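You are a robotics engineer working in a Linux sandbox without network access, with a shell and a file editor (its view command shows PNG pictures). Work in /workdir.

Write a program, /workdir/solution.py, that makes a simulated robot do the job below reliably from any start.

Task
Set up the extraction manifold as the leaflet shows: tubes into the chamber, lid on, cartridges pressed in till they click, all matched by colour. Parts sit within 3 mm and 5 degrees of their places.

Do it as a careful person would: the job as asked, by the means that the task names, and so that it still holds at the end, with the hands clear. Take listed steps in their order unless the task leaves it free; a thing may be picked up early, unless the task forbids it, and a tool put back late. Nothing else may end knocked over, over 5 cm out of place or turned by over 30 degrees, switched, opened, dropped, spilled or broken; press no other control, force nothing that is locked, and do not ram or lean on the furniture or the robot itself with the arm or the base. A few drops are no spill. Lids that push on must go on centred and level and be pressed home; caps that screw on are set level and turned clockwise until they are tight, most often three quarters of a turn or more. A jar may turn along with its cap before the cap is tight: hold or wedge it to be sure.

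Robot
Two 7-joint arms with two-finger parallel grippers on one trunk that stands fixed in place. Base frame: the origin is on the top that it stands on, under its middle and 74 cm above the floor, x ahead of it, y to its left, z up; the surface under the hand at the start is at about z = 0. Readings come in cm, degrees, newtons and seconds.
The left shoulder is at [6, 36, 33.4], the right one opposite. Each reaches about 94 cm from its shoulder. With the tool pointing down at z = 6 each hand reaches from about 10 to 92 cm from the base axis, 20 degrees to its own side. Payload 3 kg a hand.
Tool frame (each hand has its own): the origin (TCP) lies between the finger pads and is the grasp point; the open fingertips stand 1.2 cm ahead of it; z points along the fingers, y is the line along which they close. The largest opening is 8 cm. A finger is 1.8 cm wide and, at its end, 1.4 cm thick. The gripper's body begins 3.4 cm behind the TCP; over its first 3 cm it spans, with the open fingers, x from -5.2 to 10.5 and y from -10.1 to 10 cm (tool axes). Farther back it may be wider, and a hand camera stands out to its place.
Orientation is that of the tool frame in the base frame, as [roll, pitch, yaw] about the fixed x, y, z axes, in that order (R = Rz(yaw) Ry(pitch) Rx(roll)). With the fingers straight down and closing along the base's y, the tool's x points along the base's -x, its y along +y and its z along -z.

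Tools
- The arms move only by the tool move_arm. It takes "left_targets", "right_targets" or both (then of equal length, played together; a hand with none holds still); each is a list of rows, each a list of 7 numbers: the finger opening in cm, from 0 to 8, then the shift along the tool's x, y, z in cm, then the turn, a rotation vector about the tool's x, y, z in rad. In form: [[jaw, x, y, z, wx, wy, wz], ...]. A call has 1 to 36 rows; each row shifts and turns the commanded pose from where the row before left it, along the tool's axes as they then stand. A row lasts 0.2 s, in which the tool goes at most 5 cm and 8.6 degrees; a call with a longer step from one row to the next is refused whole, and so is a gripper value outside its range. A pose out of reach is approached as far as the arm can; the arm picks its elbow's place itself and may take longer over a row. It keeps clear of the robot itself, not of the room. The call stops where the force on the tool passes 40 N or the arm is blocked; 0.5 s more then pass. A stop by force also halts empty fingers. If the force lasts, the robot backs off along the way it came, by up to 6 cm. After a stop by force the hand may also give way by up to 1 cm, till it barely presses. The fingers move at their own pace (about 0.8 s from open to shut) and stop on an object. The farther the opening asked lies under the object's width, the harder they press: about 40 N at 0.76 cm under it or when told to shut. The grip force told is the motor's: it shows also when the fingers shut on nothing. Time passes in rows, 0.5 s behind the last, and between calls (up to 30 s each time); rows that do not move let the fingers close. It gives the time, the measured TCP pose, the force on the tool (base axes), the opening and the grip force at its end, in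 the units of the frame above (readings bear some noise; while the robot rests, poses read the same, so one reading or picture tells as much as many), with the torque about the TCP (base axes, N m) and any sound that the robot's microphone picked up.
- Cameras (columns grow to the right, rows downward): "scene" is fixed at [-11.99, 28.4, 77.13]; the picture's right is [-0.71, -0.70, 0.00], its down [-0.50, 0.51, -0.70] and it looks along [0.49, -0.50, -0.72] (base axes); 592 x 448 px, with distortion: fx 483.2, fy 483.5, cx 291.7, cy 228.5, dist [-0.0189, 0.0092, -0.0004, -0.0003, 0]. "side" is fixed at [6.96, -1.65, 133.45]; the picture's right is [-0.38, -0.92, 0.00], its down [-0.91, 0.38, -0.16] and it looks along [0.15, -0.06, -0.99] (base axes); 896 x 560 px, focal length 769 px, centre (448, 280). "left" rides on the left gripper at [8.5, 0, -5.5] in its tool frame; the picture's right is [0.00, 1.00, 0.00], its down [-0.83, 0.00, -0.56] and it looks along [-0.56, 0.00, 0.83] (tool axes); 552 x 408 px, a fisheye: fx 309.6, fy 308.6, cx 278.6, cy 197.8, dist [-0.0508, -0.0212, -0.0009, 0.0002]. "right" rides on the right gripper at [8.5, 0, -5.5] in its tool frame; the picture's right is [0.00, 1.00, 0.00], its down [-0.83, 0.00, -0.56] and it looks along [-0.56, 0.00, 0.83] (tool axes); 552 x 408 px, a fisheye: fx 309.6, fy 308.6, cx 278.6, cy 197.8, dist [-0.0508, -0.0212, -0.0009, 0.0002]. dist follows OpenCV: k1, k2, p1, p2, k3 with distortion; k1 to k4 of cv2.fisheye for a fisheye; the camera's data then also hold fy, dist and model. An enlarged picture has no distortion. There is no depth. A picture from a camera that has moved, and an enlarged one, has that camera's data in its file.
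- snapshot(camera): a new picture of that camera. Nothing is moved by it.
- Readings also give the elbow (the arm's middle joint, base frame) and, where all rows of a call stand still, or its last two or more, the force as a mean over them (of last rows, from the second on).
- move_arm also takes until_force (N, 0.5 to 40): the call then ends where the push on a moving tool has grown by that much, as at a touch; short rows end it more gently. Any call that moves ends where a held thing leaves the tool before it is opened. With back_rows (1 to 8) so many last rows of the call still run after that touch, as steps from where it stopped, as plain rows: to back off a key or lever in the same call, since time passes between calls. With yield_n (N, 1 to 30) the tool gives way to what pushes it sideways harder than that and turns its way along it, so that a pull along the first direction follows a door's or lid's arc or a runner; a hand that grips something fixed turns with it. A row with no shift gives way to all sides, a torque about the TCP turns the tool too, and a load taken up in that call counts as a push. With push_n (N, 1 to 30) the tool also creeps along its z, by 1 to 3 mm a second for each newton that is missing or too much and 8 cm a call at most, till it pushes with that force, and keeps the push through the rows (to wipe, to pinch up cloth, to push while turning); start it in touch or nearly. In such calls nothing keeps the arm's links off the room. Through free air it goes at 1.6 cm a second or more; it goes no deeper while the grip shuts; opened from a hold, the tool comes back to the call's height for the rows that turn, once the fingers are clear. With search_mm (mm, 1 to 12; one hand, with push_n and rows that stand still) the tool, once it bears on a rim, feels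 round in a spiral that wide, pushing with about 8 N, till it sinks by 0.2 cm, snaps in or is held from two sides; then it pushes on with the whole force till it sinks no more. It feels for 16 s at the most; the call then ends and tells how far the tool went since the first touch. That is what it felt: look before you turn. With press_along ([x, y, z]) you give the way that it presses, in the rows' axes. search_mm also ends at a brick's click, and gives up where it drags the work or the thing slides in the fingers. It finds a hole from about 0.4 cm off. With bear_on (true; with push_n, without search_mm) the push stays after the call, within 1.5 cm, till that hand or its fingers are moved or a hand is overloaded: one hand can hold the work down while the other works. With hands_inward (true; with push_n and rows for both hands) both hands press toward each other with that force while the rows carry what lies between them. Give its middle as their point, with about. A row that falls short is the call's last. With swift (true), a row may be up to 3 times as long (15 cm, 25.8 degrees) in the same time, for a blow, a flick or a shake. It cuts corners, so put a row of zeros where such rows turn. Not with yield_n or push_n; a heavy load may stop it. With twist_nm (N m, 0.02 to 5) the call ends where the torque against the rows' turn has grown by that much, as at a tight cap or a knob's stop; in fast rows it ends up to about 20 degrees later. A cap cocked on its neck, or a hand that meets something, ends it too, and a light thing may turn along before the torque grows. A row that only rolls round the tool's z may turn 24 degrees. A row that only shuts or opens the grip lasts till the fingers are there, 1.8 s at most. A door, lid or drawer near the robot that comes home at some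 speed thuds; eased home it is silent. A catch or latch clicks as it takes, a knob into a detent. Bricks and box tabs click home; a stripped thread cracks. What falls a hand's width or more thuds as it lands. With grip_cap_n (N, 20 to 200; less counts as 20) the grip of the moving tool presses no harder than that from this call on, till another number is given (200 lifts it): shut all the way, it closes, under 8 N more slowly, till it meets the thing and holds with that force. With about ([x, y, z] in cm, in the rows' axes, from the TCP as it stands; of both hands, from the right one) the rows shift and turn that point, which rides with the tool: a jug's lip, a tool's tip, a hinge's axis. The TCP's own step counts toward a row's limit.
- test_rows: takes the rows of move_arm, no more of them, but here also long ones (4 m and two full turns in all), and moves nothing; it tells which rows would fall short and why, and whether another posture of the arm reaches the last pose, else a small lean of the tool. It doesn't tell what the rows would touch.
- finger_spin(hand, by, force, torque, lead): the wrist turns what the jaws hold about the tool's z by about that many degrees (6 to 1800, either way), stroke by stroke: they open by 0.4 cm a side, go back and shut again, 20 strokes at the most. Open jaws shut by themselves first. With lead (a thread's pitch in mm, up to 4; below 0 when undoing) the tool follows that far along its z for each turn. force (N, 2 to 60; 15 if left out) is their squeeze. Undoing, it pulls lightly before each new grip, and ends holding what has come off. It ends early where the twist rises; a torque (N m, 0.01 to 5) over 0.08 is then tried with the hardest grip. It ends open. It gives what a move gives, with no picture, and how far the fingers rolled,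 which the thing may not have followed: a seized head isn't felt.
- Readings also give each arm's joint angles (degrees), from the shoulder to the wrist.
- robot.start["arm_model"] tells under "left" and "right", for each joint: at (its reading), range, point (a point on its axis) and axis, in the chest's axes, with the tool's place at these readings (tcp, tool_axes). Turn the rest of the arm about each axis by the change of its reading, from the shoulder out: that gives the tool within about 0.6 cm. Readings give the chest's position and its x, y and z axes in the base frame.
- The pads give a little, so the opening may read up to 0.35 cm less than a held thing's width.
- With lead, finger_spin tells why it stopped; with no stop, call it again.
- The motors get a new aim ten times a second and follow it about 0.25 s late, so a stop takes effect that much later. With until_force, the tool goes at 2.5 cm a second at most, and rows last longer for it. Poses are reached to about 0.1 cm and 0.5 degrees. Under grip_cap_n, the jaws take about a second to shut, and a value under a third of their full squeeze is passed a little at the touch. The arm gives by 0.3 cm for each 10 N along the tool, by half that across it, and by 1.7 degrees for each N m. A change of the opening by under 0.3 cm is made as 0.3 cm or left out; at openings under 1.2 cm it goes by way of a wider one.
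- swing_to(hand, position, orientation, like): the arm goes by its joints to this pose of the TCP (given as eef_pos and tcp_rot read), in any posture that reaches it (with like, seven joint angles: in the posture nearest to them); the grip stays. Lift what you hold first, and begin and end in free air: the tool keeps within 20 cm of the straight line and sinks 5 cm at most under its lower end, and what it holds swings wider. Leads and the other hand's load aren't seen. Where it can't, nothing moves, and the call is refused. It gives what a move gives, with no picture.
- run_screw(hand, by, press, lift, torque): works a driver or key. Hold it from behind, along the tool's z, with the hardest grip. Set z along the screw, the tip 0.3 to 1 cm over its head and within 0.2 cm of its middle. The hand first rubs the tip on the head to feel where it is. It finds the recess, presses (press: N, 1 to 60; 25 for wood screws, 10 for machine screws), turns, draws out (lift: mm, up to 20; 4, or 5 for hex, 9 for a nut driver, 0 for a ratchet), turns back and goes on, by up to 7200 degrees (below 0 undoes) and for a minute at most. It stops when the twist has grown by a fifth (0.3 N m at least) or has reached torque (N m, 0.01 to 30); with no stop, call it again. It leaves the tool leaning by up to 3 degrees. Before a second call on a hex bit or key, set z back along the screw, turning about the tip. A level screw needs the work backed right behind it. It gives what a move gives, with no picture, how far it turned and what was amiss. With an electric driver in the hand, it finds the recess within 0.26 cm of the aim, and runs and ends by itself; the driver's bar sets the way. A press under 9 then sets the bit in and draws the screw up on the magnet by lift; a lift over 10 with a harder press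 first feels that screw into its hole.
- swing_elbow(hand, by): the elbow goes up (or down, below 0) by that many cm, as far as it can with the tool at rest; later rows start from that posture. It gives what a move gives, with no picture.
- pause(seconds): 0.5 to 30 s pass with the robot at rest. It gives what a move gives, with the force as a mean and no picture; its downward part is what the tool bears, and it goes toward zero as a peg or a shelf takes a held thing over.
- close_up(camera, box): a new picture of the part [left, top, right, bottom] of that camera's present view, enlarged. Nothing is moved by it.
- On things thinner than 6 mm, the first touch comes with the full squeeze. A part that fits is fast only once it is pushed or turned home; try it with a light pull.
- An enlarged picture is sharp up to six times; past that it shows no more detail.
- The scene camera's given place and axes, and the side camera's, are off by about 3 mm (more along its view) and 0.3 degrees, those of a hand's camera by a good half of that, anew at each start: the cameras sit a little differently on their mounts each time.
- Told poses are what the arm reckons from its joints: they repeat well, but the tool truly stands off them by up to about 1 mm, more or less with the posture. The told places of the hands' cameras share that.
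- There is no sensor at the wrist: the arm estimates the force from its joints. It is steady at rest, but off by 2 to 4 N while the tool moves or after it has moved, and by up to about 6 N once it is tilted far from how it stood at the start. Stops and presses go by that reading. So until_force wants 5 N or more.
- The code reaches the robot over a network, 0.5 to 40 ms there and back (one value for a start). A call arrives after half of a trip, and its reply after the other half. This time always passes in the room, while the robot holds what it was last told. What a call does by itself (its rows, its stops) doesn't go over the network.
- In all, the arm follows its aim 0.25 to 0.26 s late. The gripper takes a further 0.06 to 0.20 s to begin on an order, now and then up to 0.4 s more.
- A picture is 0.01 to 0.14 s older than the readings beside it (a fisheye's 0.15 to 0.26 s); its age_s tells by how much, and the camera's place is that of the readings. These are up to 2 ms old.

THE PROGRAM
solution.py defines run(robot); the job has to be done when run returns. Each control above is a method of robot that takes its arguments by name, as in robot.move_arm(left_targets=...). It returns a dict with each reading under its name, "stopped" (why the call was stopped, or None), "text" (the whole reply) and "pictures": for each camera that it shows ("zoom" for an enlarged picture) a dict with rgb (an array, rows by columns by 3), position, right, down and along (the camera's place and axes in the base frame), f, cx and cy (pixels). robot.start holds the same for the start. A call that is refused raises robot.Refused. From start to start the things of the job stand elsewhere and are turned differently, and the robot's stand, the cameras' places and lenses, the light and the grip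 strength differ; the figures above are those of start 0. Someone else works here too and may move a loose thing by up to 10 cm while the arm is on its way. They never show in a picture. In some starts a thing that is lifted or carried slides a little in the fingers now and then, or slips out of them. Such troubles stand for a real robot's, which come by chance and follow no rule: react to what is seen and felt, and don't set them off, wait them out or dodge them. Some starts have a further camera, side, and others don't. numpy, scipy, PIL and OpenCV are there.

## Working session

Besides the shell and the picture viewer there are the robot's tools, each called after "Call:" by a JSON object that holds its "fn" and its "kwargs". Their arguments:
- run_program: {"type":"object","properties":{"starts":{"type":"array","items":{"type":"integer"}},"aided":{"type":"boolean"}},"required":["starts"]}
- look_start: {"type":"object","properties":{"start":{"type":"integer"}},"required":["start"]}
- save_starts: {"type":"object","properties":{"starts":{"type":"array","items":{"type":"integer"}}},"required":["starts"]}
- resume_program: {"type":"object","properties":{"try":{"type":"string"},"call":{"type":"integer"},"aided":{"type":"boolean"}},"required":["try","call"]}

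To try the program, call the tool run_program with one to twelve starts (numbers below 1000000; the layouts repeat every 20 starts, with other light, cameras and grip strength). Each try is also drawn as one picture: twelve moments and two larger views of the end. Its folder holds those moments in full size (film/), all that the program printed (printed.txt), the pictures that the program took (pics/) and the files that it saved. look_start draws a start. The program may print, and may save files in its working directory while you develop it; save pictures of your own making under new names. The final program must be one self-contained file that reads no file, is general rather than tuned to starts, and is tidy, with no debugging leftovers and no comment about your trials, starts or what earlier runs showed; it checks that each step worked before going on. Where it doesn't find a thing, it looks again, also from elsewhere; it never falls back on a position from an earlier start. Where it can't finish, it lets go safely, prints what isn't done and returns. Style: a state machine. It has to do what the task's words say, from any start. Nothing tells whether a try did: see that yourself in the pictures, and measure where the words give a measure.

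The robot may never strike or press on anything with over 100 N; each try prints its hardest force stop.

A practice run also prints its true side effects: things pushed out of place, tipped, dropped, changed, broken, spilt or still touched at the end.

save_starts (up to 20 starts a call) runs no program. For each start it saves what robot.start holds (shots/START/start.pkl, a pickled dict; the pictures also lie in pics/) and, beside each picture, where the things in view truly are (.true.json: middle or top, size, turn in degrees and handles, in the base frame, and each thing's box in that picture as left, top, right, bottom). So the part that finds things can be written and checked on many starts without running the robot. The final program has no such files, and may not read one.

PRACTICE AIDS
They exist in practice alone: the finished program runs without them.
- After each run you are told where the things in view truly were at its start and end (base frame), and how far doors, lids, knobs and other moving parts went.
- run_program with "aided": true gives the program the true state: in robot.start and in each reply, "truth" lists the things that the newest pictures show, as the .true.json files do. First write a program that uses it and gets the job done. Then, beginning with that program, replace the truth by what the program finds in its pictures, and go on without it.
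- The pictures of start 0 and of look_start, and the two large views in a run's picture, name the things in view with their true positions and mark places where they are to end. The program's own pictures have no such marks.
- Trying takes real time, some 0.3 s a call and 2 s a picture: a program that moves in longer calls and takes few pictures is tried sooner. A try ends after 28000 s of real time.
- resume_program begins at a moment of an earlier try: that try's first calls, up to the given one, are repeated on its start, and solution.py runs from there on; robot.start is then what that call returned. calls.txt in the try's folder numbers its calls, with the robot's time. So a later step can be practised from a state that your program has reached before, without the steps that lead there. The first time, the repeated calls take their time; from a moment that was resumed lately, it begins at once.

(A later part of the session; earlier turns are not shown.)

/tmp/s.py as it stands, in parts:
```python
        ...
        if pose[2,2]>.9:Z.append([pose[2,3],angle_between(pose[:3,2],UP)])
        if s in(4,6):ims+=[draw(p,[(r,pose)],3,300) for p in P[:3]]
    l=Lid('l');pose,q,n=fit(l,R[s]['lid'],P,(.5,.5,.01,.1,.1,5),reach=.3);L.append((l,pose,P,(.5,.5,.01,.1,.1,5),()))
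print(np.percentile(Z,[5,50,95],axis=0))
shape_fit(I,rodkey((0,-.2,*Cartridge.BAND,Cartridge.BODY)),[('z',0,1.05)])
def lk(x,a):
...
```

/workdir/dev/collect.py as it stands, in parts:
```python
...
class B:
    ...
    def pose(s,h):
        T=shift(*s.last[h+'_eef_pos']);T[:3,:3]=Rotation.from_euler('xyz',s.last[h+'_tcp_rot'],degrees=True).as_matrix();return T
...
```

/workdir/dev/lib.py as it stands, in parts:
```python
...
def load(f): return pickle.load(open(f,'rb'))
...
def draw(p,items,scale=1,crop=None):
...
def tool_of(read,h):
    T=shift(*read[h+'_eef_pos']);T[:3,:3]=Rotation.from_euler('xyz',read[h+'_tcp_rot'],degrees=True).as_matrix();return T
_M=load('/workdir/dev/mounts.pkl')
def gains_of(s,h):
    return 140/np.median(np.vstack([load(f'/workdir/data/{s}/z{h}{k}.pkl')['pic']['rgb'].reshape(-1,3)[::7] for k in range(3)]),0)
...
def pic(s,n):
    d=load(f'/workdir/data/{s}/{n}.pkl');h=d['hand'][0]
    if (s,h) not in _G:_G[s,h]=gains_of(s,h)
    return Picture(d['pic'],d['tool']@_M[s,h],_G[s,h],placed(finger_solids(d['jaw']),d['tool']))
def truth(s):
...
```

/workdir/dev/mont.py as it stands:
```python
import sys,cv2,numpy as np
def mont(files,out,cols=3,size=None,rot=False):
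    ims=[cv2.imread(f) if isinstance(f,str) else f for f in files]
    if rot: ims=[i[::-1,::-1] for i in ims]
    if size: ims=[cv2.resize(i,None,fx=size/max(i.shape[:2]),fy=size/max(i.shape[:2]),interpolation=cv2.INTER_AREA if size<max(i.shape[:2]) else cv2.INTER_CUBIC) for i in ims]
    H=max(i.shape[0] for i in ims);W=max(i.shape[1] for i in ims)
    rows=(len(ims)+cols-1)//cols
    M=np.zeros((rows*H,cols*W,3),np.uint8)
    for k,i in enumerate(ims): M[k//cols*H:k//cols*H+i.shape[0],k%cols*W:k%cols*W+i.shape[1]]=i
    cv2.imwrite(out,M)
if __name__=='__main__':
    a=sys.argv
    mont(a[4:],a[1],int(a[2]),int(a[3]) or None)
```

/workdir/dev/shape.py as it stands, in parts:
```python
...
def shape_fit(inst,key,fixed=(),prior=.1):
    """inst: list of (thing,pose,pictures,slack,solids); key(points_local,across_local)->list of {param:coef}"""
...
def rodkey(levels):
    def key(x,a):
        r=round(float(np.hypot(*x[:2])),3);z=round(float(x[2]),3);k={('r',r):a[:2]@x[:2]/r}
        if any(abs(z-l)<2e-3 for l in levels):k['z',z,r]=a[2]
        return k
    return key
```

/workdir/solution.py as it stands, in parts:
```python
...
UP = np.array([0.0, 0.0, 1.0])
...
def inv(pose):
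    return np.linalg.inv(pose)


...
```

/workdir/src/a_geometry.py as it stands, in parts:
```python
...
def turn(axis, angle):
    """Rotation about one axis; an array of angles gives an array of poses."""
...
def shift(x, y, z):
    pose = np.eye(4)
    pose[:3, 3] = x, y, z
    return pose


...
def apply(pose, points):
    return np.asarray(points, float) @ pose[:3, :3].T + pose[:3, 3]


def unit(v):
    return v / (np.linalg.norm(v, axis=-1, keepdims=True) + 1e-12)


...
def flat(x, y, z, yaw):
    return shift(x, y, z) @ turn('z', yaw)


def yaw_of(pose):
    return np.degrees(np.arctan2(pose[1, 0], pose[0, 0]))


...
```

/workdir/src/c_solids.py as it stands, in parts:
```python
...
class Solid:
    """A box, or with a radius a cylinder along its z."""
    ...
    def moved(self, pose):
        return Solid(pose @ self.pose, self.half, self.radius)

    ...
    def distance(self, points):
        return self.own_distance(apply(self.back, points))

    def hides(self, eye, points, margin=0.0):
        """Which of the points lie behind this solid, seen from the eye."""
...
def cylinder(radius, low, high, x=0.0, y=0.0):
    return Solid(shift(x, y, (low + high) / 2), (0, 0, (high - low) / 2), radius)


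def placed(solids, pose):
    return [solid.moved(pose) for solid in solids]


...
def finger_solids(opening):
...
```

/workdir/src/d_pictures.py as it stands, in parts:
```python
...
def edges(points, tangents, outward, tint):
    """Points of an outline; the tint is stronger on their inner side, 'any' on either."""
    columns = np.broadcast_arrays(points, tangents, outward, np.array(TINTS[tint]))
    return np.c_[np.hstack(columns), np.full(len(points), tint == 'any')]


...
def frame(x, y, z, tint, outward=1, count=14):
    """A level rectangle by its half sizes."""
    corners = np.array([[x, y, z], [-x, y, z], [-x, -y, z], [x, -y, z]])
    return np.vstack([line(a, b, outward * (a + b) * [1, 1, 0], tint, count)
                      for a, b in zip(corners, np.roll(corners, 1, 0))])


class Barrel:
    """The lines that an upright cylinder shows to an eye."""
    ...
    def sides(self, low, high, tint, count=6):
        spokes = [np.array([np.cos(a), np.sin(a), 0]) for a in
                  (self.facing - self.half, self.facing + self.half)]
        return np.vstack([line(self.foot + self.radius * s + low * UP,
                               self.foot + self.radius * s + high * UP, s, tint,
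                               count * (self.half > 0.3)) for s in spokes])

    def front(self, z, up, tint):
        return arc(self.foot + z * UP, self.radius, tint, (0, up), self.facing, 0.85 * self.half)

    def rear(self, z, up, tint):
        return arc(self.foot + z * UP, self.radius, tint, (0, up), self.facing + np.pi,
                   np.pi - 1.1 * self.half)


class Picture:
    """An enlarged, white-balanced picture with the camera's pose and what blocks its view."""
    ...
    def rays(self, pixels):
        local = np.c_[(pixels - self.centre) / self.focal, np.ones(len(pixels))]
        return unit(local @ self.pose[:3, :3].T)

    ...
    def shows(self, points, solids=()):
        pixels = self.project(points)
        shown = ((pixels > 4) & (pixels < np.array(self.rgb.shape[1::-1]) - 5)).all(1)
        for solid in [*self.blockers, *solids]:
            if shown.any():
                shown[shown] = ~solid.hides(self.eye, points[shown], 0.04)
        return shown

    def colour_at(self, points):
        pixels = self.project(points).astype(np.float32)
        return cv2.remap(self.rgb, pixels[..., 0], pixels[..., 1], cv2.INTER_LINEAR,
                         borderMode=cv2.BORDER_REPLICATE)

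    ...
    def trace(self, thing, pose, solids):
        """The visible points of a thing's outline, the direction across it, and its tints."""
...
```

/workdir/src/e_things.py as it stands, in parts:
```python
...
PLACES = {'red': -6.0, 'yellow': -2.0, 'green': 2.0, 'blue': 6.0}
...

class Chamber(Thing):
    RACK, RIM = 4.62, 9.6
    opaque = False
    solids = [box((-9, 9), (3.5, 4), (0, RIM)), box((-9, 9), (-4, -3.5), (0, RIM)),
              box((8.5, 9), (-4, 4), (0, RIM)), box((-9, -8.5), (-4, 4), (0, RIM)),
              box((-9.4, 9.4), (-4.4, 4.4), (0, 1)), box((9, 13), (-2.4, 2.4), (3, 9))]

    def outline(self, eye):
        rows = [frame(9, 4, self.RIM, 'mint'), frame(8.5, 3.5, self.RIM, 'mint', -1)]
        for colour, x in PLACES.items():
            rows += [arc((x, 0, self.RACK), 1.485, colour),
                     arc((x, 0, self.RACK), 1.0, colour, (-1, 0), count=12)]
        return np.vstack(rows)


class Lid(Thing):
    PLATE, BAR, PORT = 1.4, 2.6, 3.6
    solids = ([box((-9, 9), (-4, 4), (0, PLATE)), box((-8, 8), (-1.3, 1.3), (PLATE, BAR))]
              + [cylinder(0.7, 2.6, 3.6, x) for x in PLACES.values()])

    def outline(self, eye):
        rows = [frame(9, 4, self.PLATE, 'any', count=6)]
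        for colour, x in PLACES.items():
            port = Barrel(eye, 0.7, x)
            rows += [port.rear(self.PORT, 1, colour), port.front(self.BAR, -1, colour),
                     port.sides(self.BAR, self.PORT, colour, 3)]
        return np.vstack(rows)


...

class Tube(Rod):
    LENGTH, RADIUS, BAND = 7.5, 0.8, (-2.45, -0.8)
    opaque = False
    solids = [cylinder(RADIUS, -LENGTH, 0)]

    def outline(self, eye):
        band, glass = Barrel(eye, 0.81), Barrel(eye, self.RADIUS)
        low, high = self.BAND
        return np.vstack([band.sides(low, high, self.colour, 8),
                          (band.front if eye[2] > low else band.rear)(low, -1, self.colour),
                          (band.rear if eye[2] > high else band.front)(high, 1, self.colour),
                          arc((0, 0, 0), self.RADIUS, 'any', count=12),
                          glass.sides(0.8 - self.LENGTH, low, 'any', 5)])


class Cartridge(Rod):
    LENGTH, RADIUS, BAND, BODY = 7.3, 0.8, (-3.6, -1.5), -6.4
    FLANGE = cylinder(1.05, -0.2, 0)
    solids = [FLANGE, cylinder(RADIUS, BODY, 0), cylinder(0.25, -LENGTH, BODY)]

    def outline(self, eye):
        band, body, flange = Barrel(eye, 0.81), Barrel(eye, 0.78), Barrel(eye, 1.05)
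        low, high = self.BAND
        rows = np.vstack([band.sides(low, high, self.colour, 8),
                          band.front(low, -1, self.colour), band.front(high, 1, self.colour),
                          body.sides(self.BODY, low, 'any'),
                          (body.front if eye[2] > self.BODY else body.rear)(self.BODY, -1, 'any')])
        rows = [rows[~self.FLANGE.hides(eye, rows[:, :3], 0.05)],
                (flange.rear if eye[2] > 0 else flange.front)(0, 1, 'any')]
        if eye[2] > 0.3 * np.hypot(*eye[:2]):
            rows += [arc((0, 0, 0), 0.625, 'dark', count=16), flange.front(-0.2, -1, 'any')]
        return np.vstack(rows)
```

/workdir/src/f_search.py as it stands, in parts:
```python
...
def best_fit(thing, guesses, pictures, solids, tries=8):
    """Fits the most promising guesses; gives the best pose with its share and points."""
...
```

View /tmp/m.png

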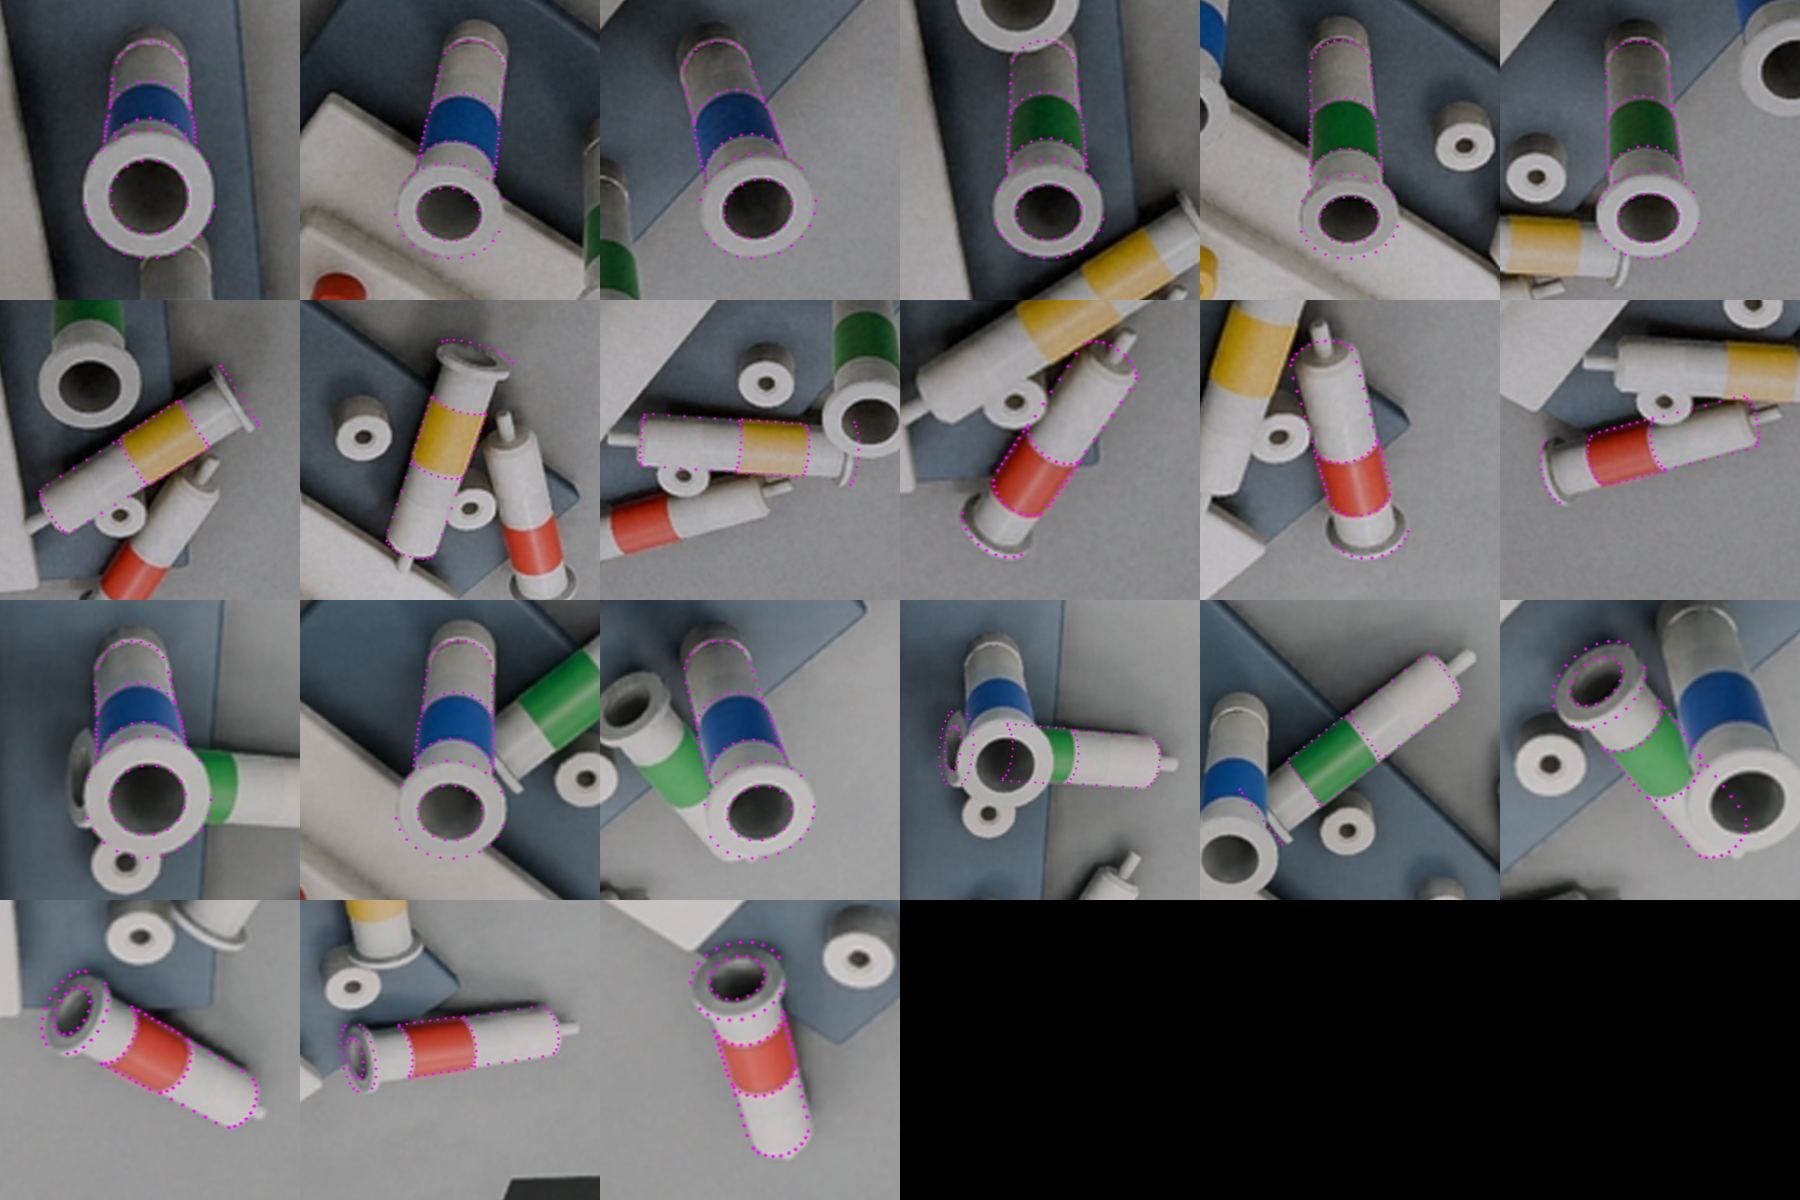

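```bash
cd /workdir && python - <<'E'
s=open('src/e_things.py').read()
a=s.index("class Cartridge(Rod):")
s=s[:a]+'''class Cartridge(Rod):
    LENGTH, RADIUS, BAND, BODY = 7.3, 0.8, (-3.3, -1.3), -6.2
    FLANGE = cylinder(1.05, -0.2, 0)
    solids = [FLANGE, cylinder(RADIUS, BODY, 0), cylinder(0.2, -LENGTH, BODY)]

    def outline(self, eye):
        band, body, flange, tip = (Barrel(eye, radius) for radius in (0.795, 0.79, 1.055, 0.2))
        low, high = self.BAND
        barrel = np.vstack([band.sides(low, high, self.colour, 8),
                            band.front(low, -1, self.colour), band.front(high, 1, self.colour),
                            body.sides(self.BODY, low, 'any'), body.front(self.BODY, -1, 'any')])
        nose = tip.sides(-self.LENGTH, self.BODY, 'any', 6)
        rows = [barrel[~self.FLANGE.hides(eye, barrel[:, :3], 0.05)],
                nose[~self.solids[1].hides(eye, nose[:, :3], 0.05)], flange.front(0, 1, 'any')]
        if eye[2] > 0.3 * np.hypot(*eye[:2]):
            rows += [arc((0, 0, 0), 0.62, 'dark', count=16), flange.rear(0, 1, 'any')]
        return np.vstack(rows)
'''
s=s.replace("PLATE, BAR, PORT = 1.4, 2.6, 3.6","PLATE, BAR, PORT = 1.3, 2.63, 3.57").replace("Barrel(eye, 0.7, x)","Barrel(eye, 0.675, x)")
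open('src/e_things.py','w').write(s)
E
sed -i "s/\[('z',0,1.05)\]/[('z',0,.62)]/; s/if s in(4,6)/if s in(6,)/" /tmp/s.py
export OMP_NUM_THREADS=1 OPENBLAS_NUM_THREADS=1; python /tmp/s.py
```

```text
[[8.17  0.062]
 [8.228 0.361]
 [8.324 0.7  ]]
('r', 0.2) -0.010 n 804 hit 0.79 str 0.99
('r', 0.62) -0.000 n 3850 hit 0.90 str 1.00
('r', 0.79) 0.005 n 6030 hit 0.71 str 0.99
('r', 0.795) 0.000 n 10108 hit 0.81 str 0.87
('r', 1.055) -0.002 n 5739 hit 0.68 str 0.98
('z', -1.3, 0.795) -0.148 n 2834 hit 0.82 str 0.87
('z', -3.3, 0.795) -0.101 n 2900 hit 0.91 str 0.98
('z', -6.2, 0.79) -0.209 n 2648 hit 0.62 str 0.99
('z', 0.0, 1.055) -0.052 n 5739 hit 0.68 str 0.98
('r', 0.675) -0.004 n 8659 hit 0.92 str 1.00
('z', 2.63, 0.675) 0.002 n 3200 hit 0.90 str 1.00
('z', 3.57, 0.675) -0.011 n 3539 hit 0.95 str 1.00
pitch -0.003 n 8659 hit 0.92 str 1.00
px 0.063 n 960 hit 0.93 str 1.00
py 0.017 n 960 hit 0.80 str 0.99
pz -0.076 n 1920 hit 0.87 str 0.99
```

```bash
cd /workdir && sed -i "s/(-3.3, -1.3), -6.2/(-3.4, -1.45), -6.4/; s/flange.front(0, 1, 'any')/flange.front(-0.05, 1, 'any')/; s/flange.rear(0, 1, 'any')/flange.rear(-0.05, 1, 'any')/; s/(0.795, 0.79, 1.055, 0.2)/(0.795, 0.795, 1.053, 0.19)/; s/PLATE, BAR, PORT = 1.3, 2.63, 3.57/PLATE, BAR, PORT = 1.4, 2.63, 3.57/; s/frame(9, 4, self.PLATE, 'any', count=6)/frame(9.05, 4.01, 1.23, 'any', count=6)/; s/0.675, x/0.672, x/" src/e_things.py
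cat > /tmp/s2.py <<'E'
import sys;sys.path.insert(0,'/workdir/dev')
from shape import *
R=load('/tmp/survey.pkl');I=[];ims=[];Z=[];CH=[]
for s in range(20):
    P=[pic(s,n) for n in('zl0','zl1','zr1','zr2')];T=truth(s)['collection tube']
    C={c:Tube('c',c) for c in COLOURS}
    for c in COLOURS:C[c].pose=R[s]['Tube',c]
    for c,r in C.items():
        if min(np.linalg.norm(apply(r.pose,[0,0,-3.75])-t['centre']) for t in T)>.5:continue
        S=[b for k in C if k!=c for b in C[k].body()]+[box((-50,50),(-50,50),(0,3.4))]
        sl=(.5,.5,.02,1,1,1);pose,q,n=fit(r,shift(*r.pose[:2,3],8.3),P,sl,S,.3);I.append((r,pose,P,sl,S))
    c=Chamber('c');P=[pic(s,n) for n in('zl1','zl2','zr0','zr1')];sl=(.5,.5,.01,.1,.1,5);CH.append((c,fit(c,R[s]['chamber'],P,sl,reach=.3)[0],P,sl,()))
shape_fit(I,rodkey((0,*Tube.BAND)))
def lk(x,a):
    if abs(x[2]-9.6)<1e-3:
        inner=abs(x[0])<8.6 and abs(x[1])<3.6
        return {('z',inner):a[2],**({('x',inner):a[0]*np.sign(x[0])} if min(abs(abs(x[0])-v) for v in(9,8.5))<1e-3 else {('y',inner):a[1]*np.sign(x[1])})}
    c=min(PLACES.values(),key=lambda v:abs(v-x[0]));k=rodkey((4.62,))(x-[c,0,0],a);k['pitch']=a[0]*c/4;return k
shape_fit(CH,lk)
# in hand
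for n in('tube0','tube1','tube3','cart0','cart1','cart2','cart3'):
    d=load(f'runs/007_start8/{n}.pkl');h='right' if n[0]=='t' else 'left';T=tool_of(d['read'],h);w=d['read'][h+'_grip_width']
    p=Picture(d['pic'],T@_M[8,h[0]] if False else T@load('dev/mounts.pkl')[8,h[0]],gains_of(8,h[0]),placed(finger_solids(w),T))
    K=Tube if n[0]=='t' else Cartridge
    best=max(((fit(K('r',c),T@shift(0,0,-z)@turn('y',180),[p],(.4,.05,.4,2,8,1)),c) for c in COLOURS for z in(.7,1.3)),key=lambda a:a[0][2])
    (pose,q,k),c=best;X=inv(T)@pose;print(n,c,w,X[:3,3],apply(X,[0,0,-K.LENGTH]),round(q,2),round(k));ims.append(draw(p,[(K('r',c),pose)],1))
mont(ims,'/tmp/m.png',4,470)
E
export OMP_NUM_THREADS=1 OPENBLAS_NUM_THREADS=1; python /tmp/s2.py
```

```text
('r', 0.8) -0.046 n 4334 hit 0.60 str 1.00
('r', 0.81) 0.005 n 9150 hit 0.51 str 0.62
('z', -0.8, 0.81) 0.195 n 2715 hit 0.15 str 0.27
('z', -2.45, 0.81) 0.186 n 2444 hit 0.84 str 0.95
('z', 0.0, 0.8) 0.034 n 2882 hit 0.57 str 1.00
('r', 1.0) -0.009 n 3476 hit 0.86 str 0.90
('r', 1.485) -0.012 n 6941 hit 0.86 str 0.91
('x', np.False_) 0.029 n 1897 hit 0.70 str 0.78
('x', np.True_) -0.121 n 1897 hit 0.47 str 0.57
('y', np.False_) 0.029 n 1909 hit 0.63 str 0.71
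('y', np.True_) -0.127 n 1912 hit 0.57 str 0.69
('z', 4.62, 1.0) 0.018 n 3476 hit 0.86 str 0.90
('z', 4.62, 1.485) 0.001 n 6941 hit 0.86 str 0.91
('z', np.False_) -0.060 n 3806 hit 0.66 str 0.75
('z', np.True_) -0.078 n 3809 hit 0.52 str 0.63
pitch 0.001 n 10417 hit 0.86 str 0.91
tube0 green 1.6 [-0.407  0.002 -0.8  ] [0.225 0.008 6.673] 0.66 28
tube1 red 1.6 [-0.145  0.003 -0.892] [-0.585 -0.034  6.595] 0.74 31
tube3 yellow 1.6 [-0.157 -0.003 -0.881] [-0.655  0.107  6.602] 0.73 32
cart0 blue 1.56 [-0.086 -0.002 -1.35 ] [-0.134 -0.012  5.95 ] 0.82 67
cart1 green 1.56 [-0.173 -0.003 -1.265] [-0.312  0.05   6.033] 0.76 62
cart2 yellow 1.56 [-0.002 -0.008 -0.726] [-0.294  0.059  6.568] 0.87 75
cart3 red 1.56 [ 0.158  0.004 -1.279] [ 0.023 -0.045  6.02 ] 0.82 67
```

View /tmp/m.png

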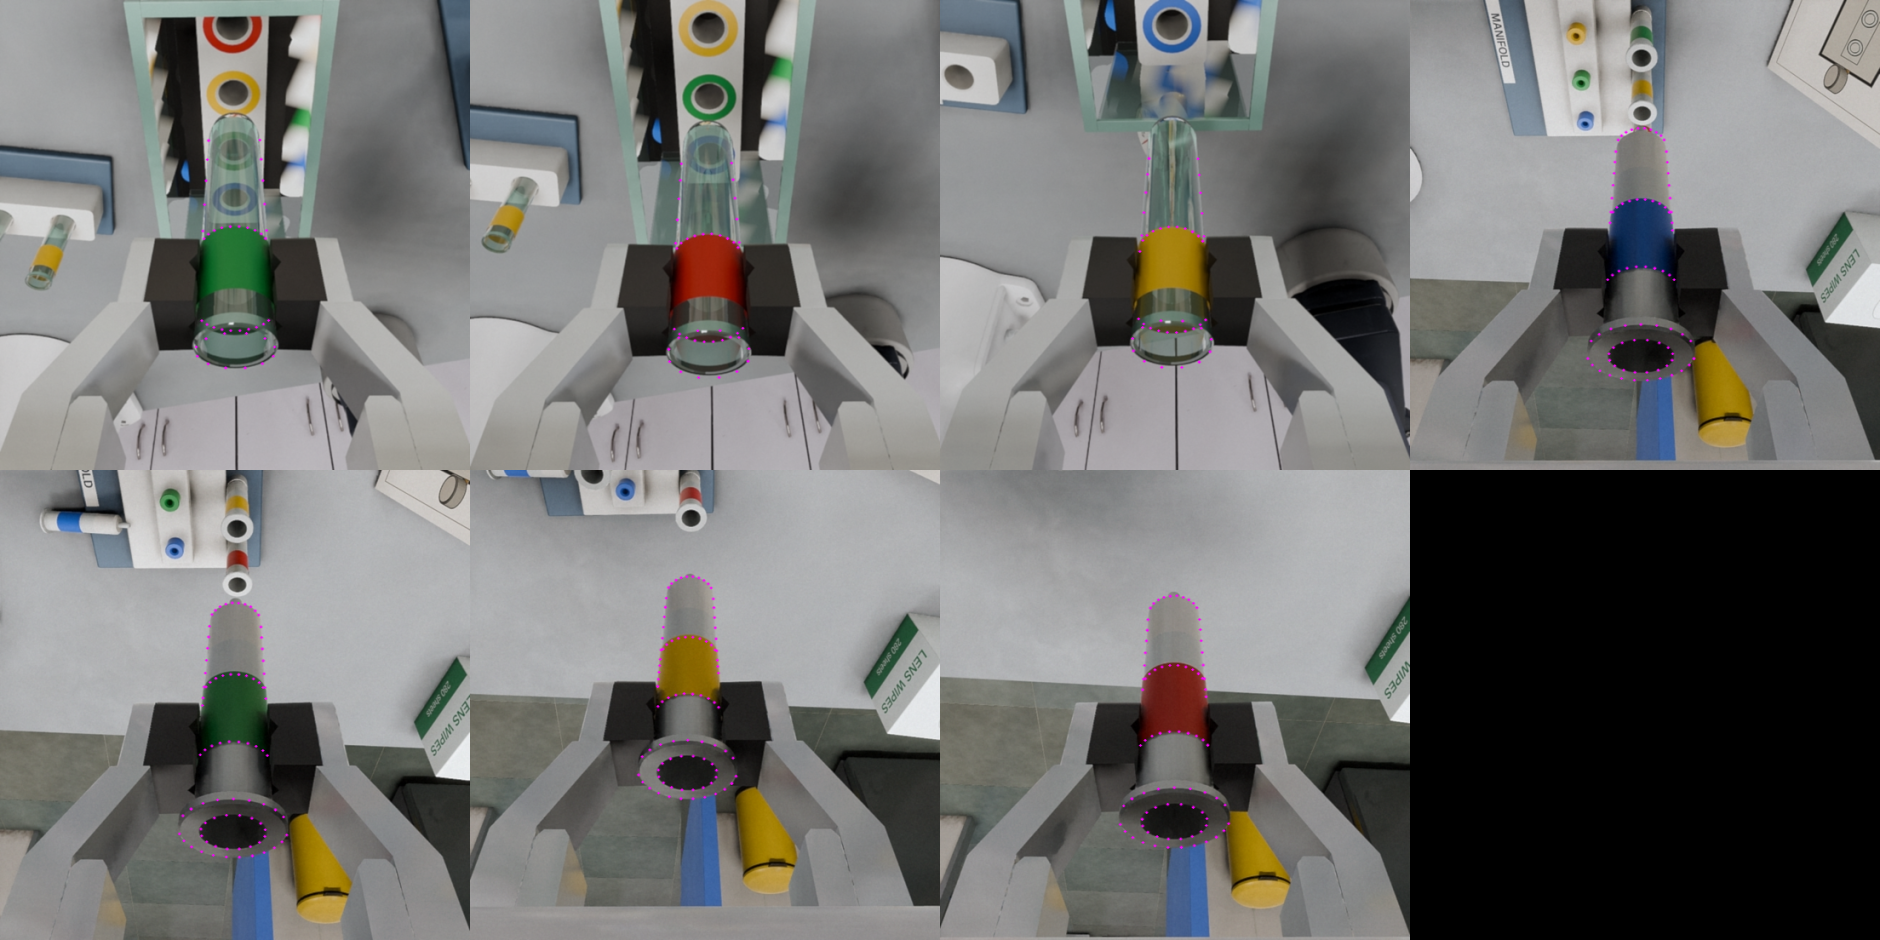

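```bash
cd /workdir && python - <<'E'
s=open('src/e_things.py').read()
a=s.index("class Tube(Rod):");b=s.index("class Cartridge(Rod):")
s=s[:a]+'''class Tube(Rod):
    LENGTH, RADIUS, BAND = 7.5, 0.8, (-2.35, -0.85)
    opaque = False
    solids = [cylinder(RADIUS, -LENGTH, 0)]

    def outline(self, eye):
        band, glass = Barrel(eye, 0.81), Barrel(eye, 0.79)
        low, high = self.BAND
        ball = (0.79 - self.LENGTH) * UP
        view = unit(eye - ball)
        side = unit(np.cross(UP, view))
        angles = np.linspace(-1.2, 1.2, 9)[:, None]
        spokes = np.cos(angles) * np.cross(side, view) + np.sin(angles) * side
        return np.vstack([band.sides(low, high, self.colour, 8),
                          band.front(low, -1, self.colour), band.front(high, 1, self.colour),
                          arc((0, 0, 0), 0.8, 'any', count=16), glass.sides(ball[2], low, 'any'),
                          edges(ball + 0.79 * spokes, np.cross(view, spokes), spokes, 'any')])


'''+s[b:]
s=s.replace("frame(9, 4, self.RIM, 'mint'), frame(8.5, 3.5, self.RIM, 'mint', -1)","frame(9.02, 4.02, 9.55, 'mint'), frame(8.38, 3.38, 9.55, 'mint', -1)").replace("1.485, colour","1.475, colour")
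open('src/e_things.py','w').write(s)
s=open('/tmp/s2.py').read()
s=s.replace("shape_fit(I,rodkey((0,*Tube.BAND)))","""k0=rodkey((0,*Tube.BAND))
def tk(x,a):
    if x[2]<-6.72 and abs(np.linalg.norm(x-[0,0,-6.71])-.79)<1e-3:return {'bz':a[2],'br':a@(x-[0,0,-6.71])/.79}
    return k0(x,a)
shape_fit(I,tk);J=[]""").replace("shape_fit(CH,lk)","").replace("('tube0','tube1','tube3','cart0','cart1','cart2','cart3')","('tube0','tube1','tube3')")
s=s.replace("ims.append(draw(p,[(K('r',c),pose)],1))","ims.append(draw(p,[(K('r',c),pose)],3,600));J.append((K('r',c),pose,[p],(.2,.05,.2,2,3,1),()))").replace("mont(ims,'/tmp/m.png',4,470)","""shape_fit(J+I,tk)
for r,pose,P,sl,S in I[8:10]:ims+=[draw(p,[(r,pose)],3,600) for p in P if len(p.trace(r,pose,())[0])>20]
mont(ims[:6],'/tmp/m.png',3)""")
open('/tmp/s2.py','w').write(s)
E
export OMP_NUM_THREADS=1 OPENBLAS_NUM_THREADS=1; python /tmp/s2.py
```

```text
('r', 0.79) -0.052 n 1462 hit 0.72 str 1.00
('r', 0.8) -0.026 n 3838 hit 0.57 str 1.00
('r', 0.81) -0.003 n 8918 hit 0.68 str 0.78
('z', -0.0, 0.8) 0.024 n 3838 hit 0.57 str 1.00
('z', -0.85, 0.81) 0.131 n 2464 hit 0.70 str 0.82
('z', -2.35, 0.81) 0.068 n 2458 hit 0.85 str 0.95
tube0 green 1.6 [-0.203  0.006 -0.889] [ 0.42  -0.011  6.585] 0.72 41
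tube1 red 1.6 [-0.157  0.005 -0.896] [-0.026  0.017  6.603] 0.71 41
tube3 red 1.6 [-0.141 -0.003 -0.897] [-0.129  0.069  6.603] 0.66 38
('r', 0.79) -0.051 n 1498 hit 0.71 str 1.00
('r', 0.8) -0.023 n 3886 hit 0.56 str 1.00
('r', 0.81) -0.003 n 8978 hit 0.68 str 0.78
('z', -0.85, 0.81) 0.131 n 2494 hit 0.71 str 0.82
('z', -2.35, 0.81) 0.065 n 2488 hit 0.85 str 0.95
('z', 0.0, 0.8) 0.024 n 3886 hit 0.56 str 1.00
br -0.035 n 27 hit 0.48 str 0.85
bz 0.027 n 27 hit 0.48 str 0.85
```

View /tmp/m.png

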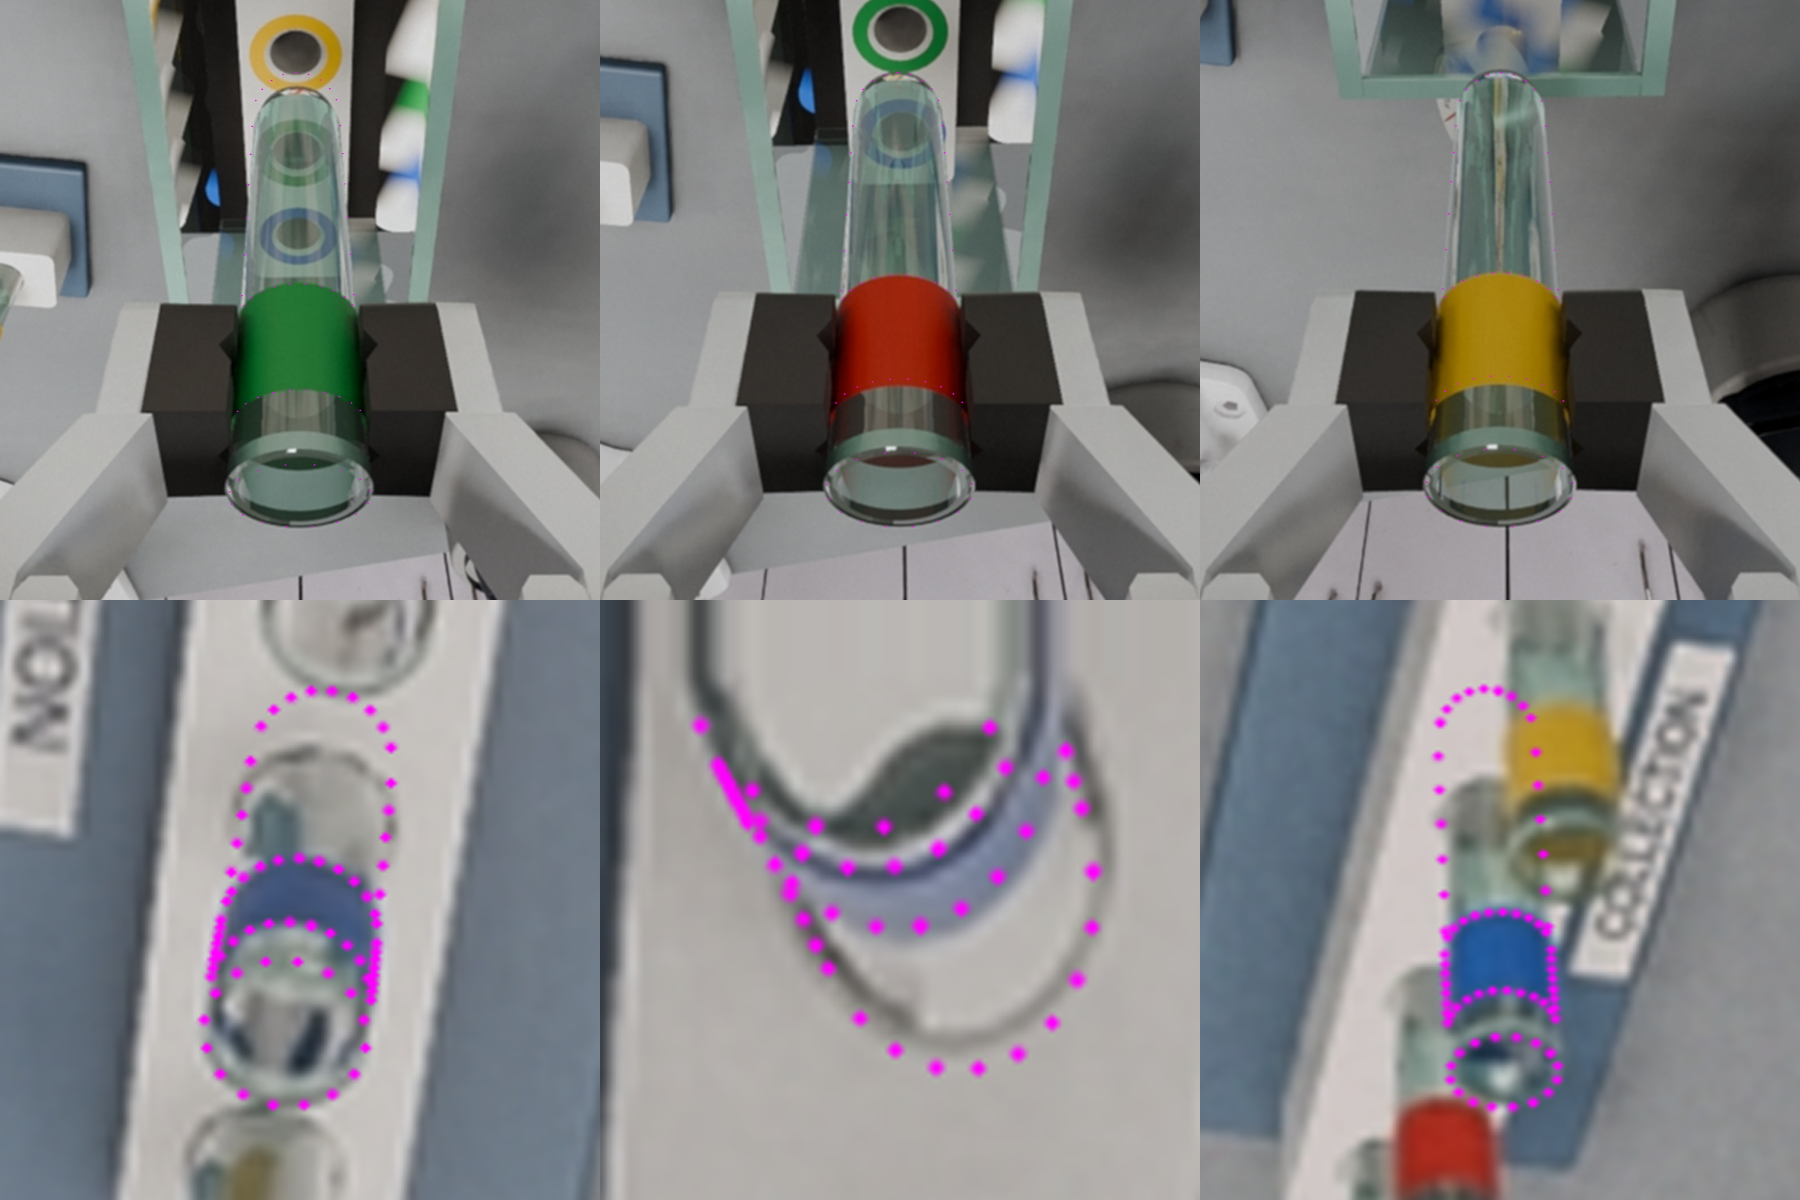

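```bash
cd /workdir && sed -i "s/7.5, 0.8, (-2.35, -0.85)/7.5, 0.8, (-2.27, -0.73)/; s/Barrel(eye, 0.81), Barrel(eye, 0.79)/Barrel(eye, 0.805), Barrel(eye, 0.76)/; s/ball = (0.79 - self.LENGTH)/ball = (0.8 - self.LENGTH)/; s/ball + 0.79 \* spokes/ball + 0.76 * spokes/; s/arc((0, 0, 0), 0.8, 'any', count=16)/arc((0, 0, 0), 0.78, 'any', count=16)/" src/e_things.py
python - <<'E'
s=open('/workdir/src/e_things.py').read()
s=s.replace('''class Chamber(Thing):''','''class Board(Thing):
    """A slate-blue plate with something standing on it."""
    TOP = 0.8

    def __init__(self, name, length, width, fittings):
        super().__init__(name)
        self.half = np.array([length, width]) / 2
        self.solids = [Solid(shift(0, 0, self.TOP / 2), (*self.half, self.TOP / 2)), *fittings]

    def outline(self, eye):
        return frame(*self.half, self.TOP - 0.1, 'slate')


class Leaflet(Thing):
    """Its frame is at its lower front edge, with x into the stand."""
    LEAN, WIDTH = 30, 42

    def span(self, low, high):
        """Covers wherever the sheet can reach, given the part of it that was seen."""
        sheet = box((-0.2, 12), (min(low, high - self.WIDTH) - 0.5,
                                 max(high, low + self.WIDTH) + 0.5), (-1, 31))
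        self.solids = [sheet.moved(turn('y', self.LEAN))]


class Chamber(Thing):''')
open('/workdir/src/e_things.py','w').write(s)
E
cat >> src/f_search.py <<'E'


def board_guess(pictures, board, taken):
    """Where the pictures show a slate-blue border of the board's size."""
    cell, corner = 0.4, np.array([0.0, -70.0])
    grid = np.stack(np.meshgrid(np.arange(160), np.arange(350), indexing='ij'), -1) * cell + corner
    points = np.dstack([grid, np.full(grid.shape[:2], board.TOP)])
    votes, views = np.zeros((2, *grid.shape[:2]), np.float32)
    for picture in pictures:
        shown = picture.shows(points.reshape(-1, 3)).reshape(votes.shape)
        red, green, blue = cv2.split(picture.colour_at(points))
        votes += shown * (blue - red > 0.13 * blue + 2) * (abs(red + blue - 2 * green) < 15)
        views += shown
    slate = votes / np.maximum(views, 1.5)
    for solid in taken:
        slate[solid.distance(points) < 0.5] = 0
    patch = (np.indices((71, 71, 1)).transpose(1, 2, 3, 0)[:, :, 0] - [35, 35, 0]) * cell
    best = (0.0, None)
    for yaw in range(0, 180, 5):
        beyond = (np.abs(apply(turn('z', -yaw), patch)[..., :2]) - board.half).max(-1)
        border = np.where(np.abs(beyond) < 1.2, -np.sign(beyond), 0).astype(np.float32)
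        match = cv2.filter2D(slate, -1, border / (border > 0).sum())
        i = np.unravel_index(match.argmax(), match.shape)
        if match[i] > best[0]:
            best = (match[i], flat(*grid[i], 0, yaw))
    return [best[1]] if best[0] > 0.2 else []


def landmarks(pictures):
    """Points above the bench that two pictures both show, from the texture round them."""
    sift, matcher = cv2.SIFT_create(1500), cv2.BFMatcher(crossCheck=True)
    marked = [(p, *sift.detectAndCompute(np.uint8(np.clip(p.rgb.mean(2), 0, 255)), None))
              for p in pictures]
    found = [np.zeros((0, 3))]
    for (a, keys_a, looks_a), (b, keys_b, looks_b) in itertools.combinations(marked, 2):
        if keys_a and keys_b and np.linalg.norm(b.eye - a.eye) > 3:
            pairs = matcher.match(looks_a, looks_b)
            u = a.rays(np.array([keys_a[m.queryIdx].pt for m in pairs]))
            v = b.rays(np.array([keys_b[m.trainIdx].pt for m in pairs]))
            normal = np.cross(u, v)
            depth = (np.cross(b.eye - a.eye, v) * normal).sum(1) / ((normal ** 2).sum(1) + 1e-9)
            points = a.eye + depth[:, None] * u
            meet = np.abs(unit(normal) @ (b.eye - a.eye)) < 0.15
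            found.append(points[meet & (points[:, 2] > 1) & (points[:, 2] < 27)])
    return np.vstack(found)


def find_leaflet(leaflet, pictures):
    """Finds the leaflet as the leaning plane that holds the most landmarks."""
    points = landmarks(pictures)
    points = points[(points[:, 0] > 25) & (points[:, 0] < 80)]
    most = 15
    for yaw in range(-50, 51) if len(points) else ():
        local = apply(turn('z', -yaw), points)
        foot = local[:, 0] - local[:, 2] * np.tan(np.radians(leaflet.LEAN))
        near = np.abs(foot[:, None] - foot) < 0.3
        on_it = near[near.sum(1).argmax()]
        if on_it.sum() > most:
            most = on_it.sum()
            leaflet.pose = turn('z', yaw) @ shift(np.median(foot[on_it]), 0, 0)
            leaflet.span(*np.percentile(local[on_it, 1], [1, 99]))
    return most > 15
E
cat > /tmp/s3.py <<'E'
import sys;sys.path.insert(0,'/workdir/dev')
from lib import *
import time
for s in range(20):
    t0=time.time();T=truth(s);P=[pic(s,f'z{h}{k}') for h in'rl' for k in range(3)];taken=[];o=[s]
    for nm,b in(('cartridge holder',Board('t',20,14.4,[])),('collection tube holder',Board('h',19,8,[]))):
        b.pose,q,n=best_fit(b,board_guess(P,b,taken),P,());taken+=b.body()
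        t=T[nm][0] if nm in T else None
        o+=[f'{q:.2f} {n:.0f}',None if t is None or b.pose is None else ((b.pose[:2,3]-t['centre'][:2]).round(1),round((yaw_of(b.pose)-t['yaw']+90)%180-90,1))]
    l=Leaflet('l');find_leaflet(l,P);L=T['manifold leaflet'][0];F=inv(flat(*L['centre'][:2],0,L['yaw']+90))@l.pose
    b=l.solids[0];o+=[round(yaw_of(F)),apply(F,[[0,b.pose[1,3]+k*b.half[1],0] for k in(-1,1)])[:,:2].round(1).tolist()]
    print(*o,round(time.time()-t0,1))
E
export OMP_NUM_THREADS=1 OPENBLAS_NUM_THREADS=1; python /tmp/s3.py
```

```text
0 0.62 106 (array([-0. ,  0.1]), np.float64(0.1)) 0.64 185 (array([0. , 0.1]), np.float64(0.3)) 0 [[-10.0, -26.1], [-10.0, 23.6]] 1.3
1 0.49 113 (array([ 0.1, -0.1]), np.float64(0.0)) 0.69 106 (array([ 0.1, -0.5]), np.float64(0.0)) 0 [[-9.8, -26.5], [-9.8, 23.6]] 1.2
2 0.57 124 (array([-0. ,  0.1]), np.float64(0.5)) 0.68 142 (array([-0.1,  0. ]), np.float64(0.2)) 0 [[-10.0, -23.2], [-10.0, 23.0]] 1.4
3 0.60 135 (array([0.1, 0.1]), np.float64(0.0)) 0.75 142 (array([0., 0.]), np.float64(0.5)) 0 [[-10.0, -26.4], [-10.0, 23.5]] 1.3
4 0.63 118 (array([-0. ,  0.2]), np.float64(-0.5)) 0.69 154 (array([0.1, 0.1]), np.float64(-0.5)) 1 [[-9.6, -22.8], [-10.4, 23.8]] 1.3
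5 0.35 65 (array([-4.5, 45.2]), np.float64(6.7)) 0.26 66 (array([  7.7, -44.9]), np.float64(-6.2)) 0 [[-10.2, -22.9], [-10.2, 23.6]] 1.2
6 0.53 114 (array([-0.,  0.]), np.float64(-0.1)) 0.63 133 (array([-0.1, -0. ]), np.float64(-0.1)) 0 [[-9.8, -23.3], [-9.8, 23.1]] 1.2
7 0.40 85 (array([ 0.1, -0.1]), np.float64(0.2)) 0.48 95 (array([-0.1, -0.3]), np.float64(0.3)) 0 [[-9.7, -22.8], [-9.7, 23.9]] 1.2
8 0.67 153 (array([-0. ,  0.1]), np.float64(0.5)) 0.66 142 (array([0., 0.]), np.float64(0.4)) 0 [[-10.1, -22.9], [-10.1, 23.2]] 1.0
9 0.51 101 (array([0.1, 0.1]), np.float64(0.6)) 0.59 145 (array([ 0. , -0.1]), np.float64(-0.0)) 0 [[-9.9, -22.7], [-9.9, 24.9]] 1.1
10 0.66 124 (array([-0.1, -0. ]), np.float64(0.2)) 0.57 124 (array([-0.1, -0.1]), np.float64(0.2)) 0 [[-10.1, -24.7], [-10.1, 23.6]] 0.9
11 0.73 106 (array([ 0., -0.]), np.float64(-0.5)) 0.61 171 (array([ 0.2, -0.2]), np.float64(0.4)) 0 [[-10.0, -23.2], [-10.0, 33.3]] 1.2
12 0.59 127 (array([0. , 0.1]), np.float64(0.4)) 0.64 133 (array([ 0., -0.]), np.float64(-0.3)) 1 [[-9.7, -23.5], [-10.5, 23.6]] 1.2
13 0.54 124 (array([ 0.1, -0.3]), np.float64(-0.2)) 0.43 80 (array([-0.1, -0.2]), np.float64(0.1)) 0 [[-9.9, -27.4], [-9.9, 22.9]] 1.4
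14 0.53 115 (array([ 0.1, -0. ]), np.float64(-0.2)) 0.49 101 (array([0. , 0.1]), np.float64(0.4)) 0 [[-9.8, -23.1], [-9.8, 23.2]] 1.4
15 0.47 113 (array([0. , 0.1]), np.float64(-0.4)) 0.66 109 (array([-0.1, -0.1]), np.float64(0.1)) 0 [[-10.0, -22.6], [-10.0, 23.6]] 1.4
16 0.49 86 (array([0., 0.]), np.float64(-0.2)) 0.64 141 (array([ 0., -0.]), np.float64(-0.4)) 1 [[-9.7, -22.9], [-10.5, 23.5]] 1.2
17 0.64 135 (array([0.1, 0.1]), np.float64(0.1)) 0.71 157 (array([ 0., -0.]), np.float64(0.3)) 0 [[-9.9, -23.0], [-9.9, 23.2]] 1.5
18 0.52 111 (array([ 0.1, -0.1]), np.float64(-0.3)) 0.69 145 (array([ 0. , -0.1]), np.float64(0.1)) 0 [[-9.9, -22.8], [-9.9, 23.9]] 1.6
19 0.58 132 (array([-0.1,  0. ]), np.float64(-0.3)) 0.63 118 (array([-0.1, -0.1]), np.float64(0.6)) 0 [[-10.3, -26.0], [-10.3, 23.1]] 1.4
```

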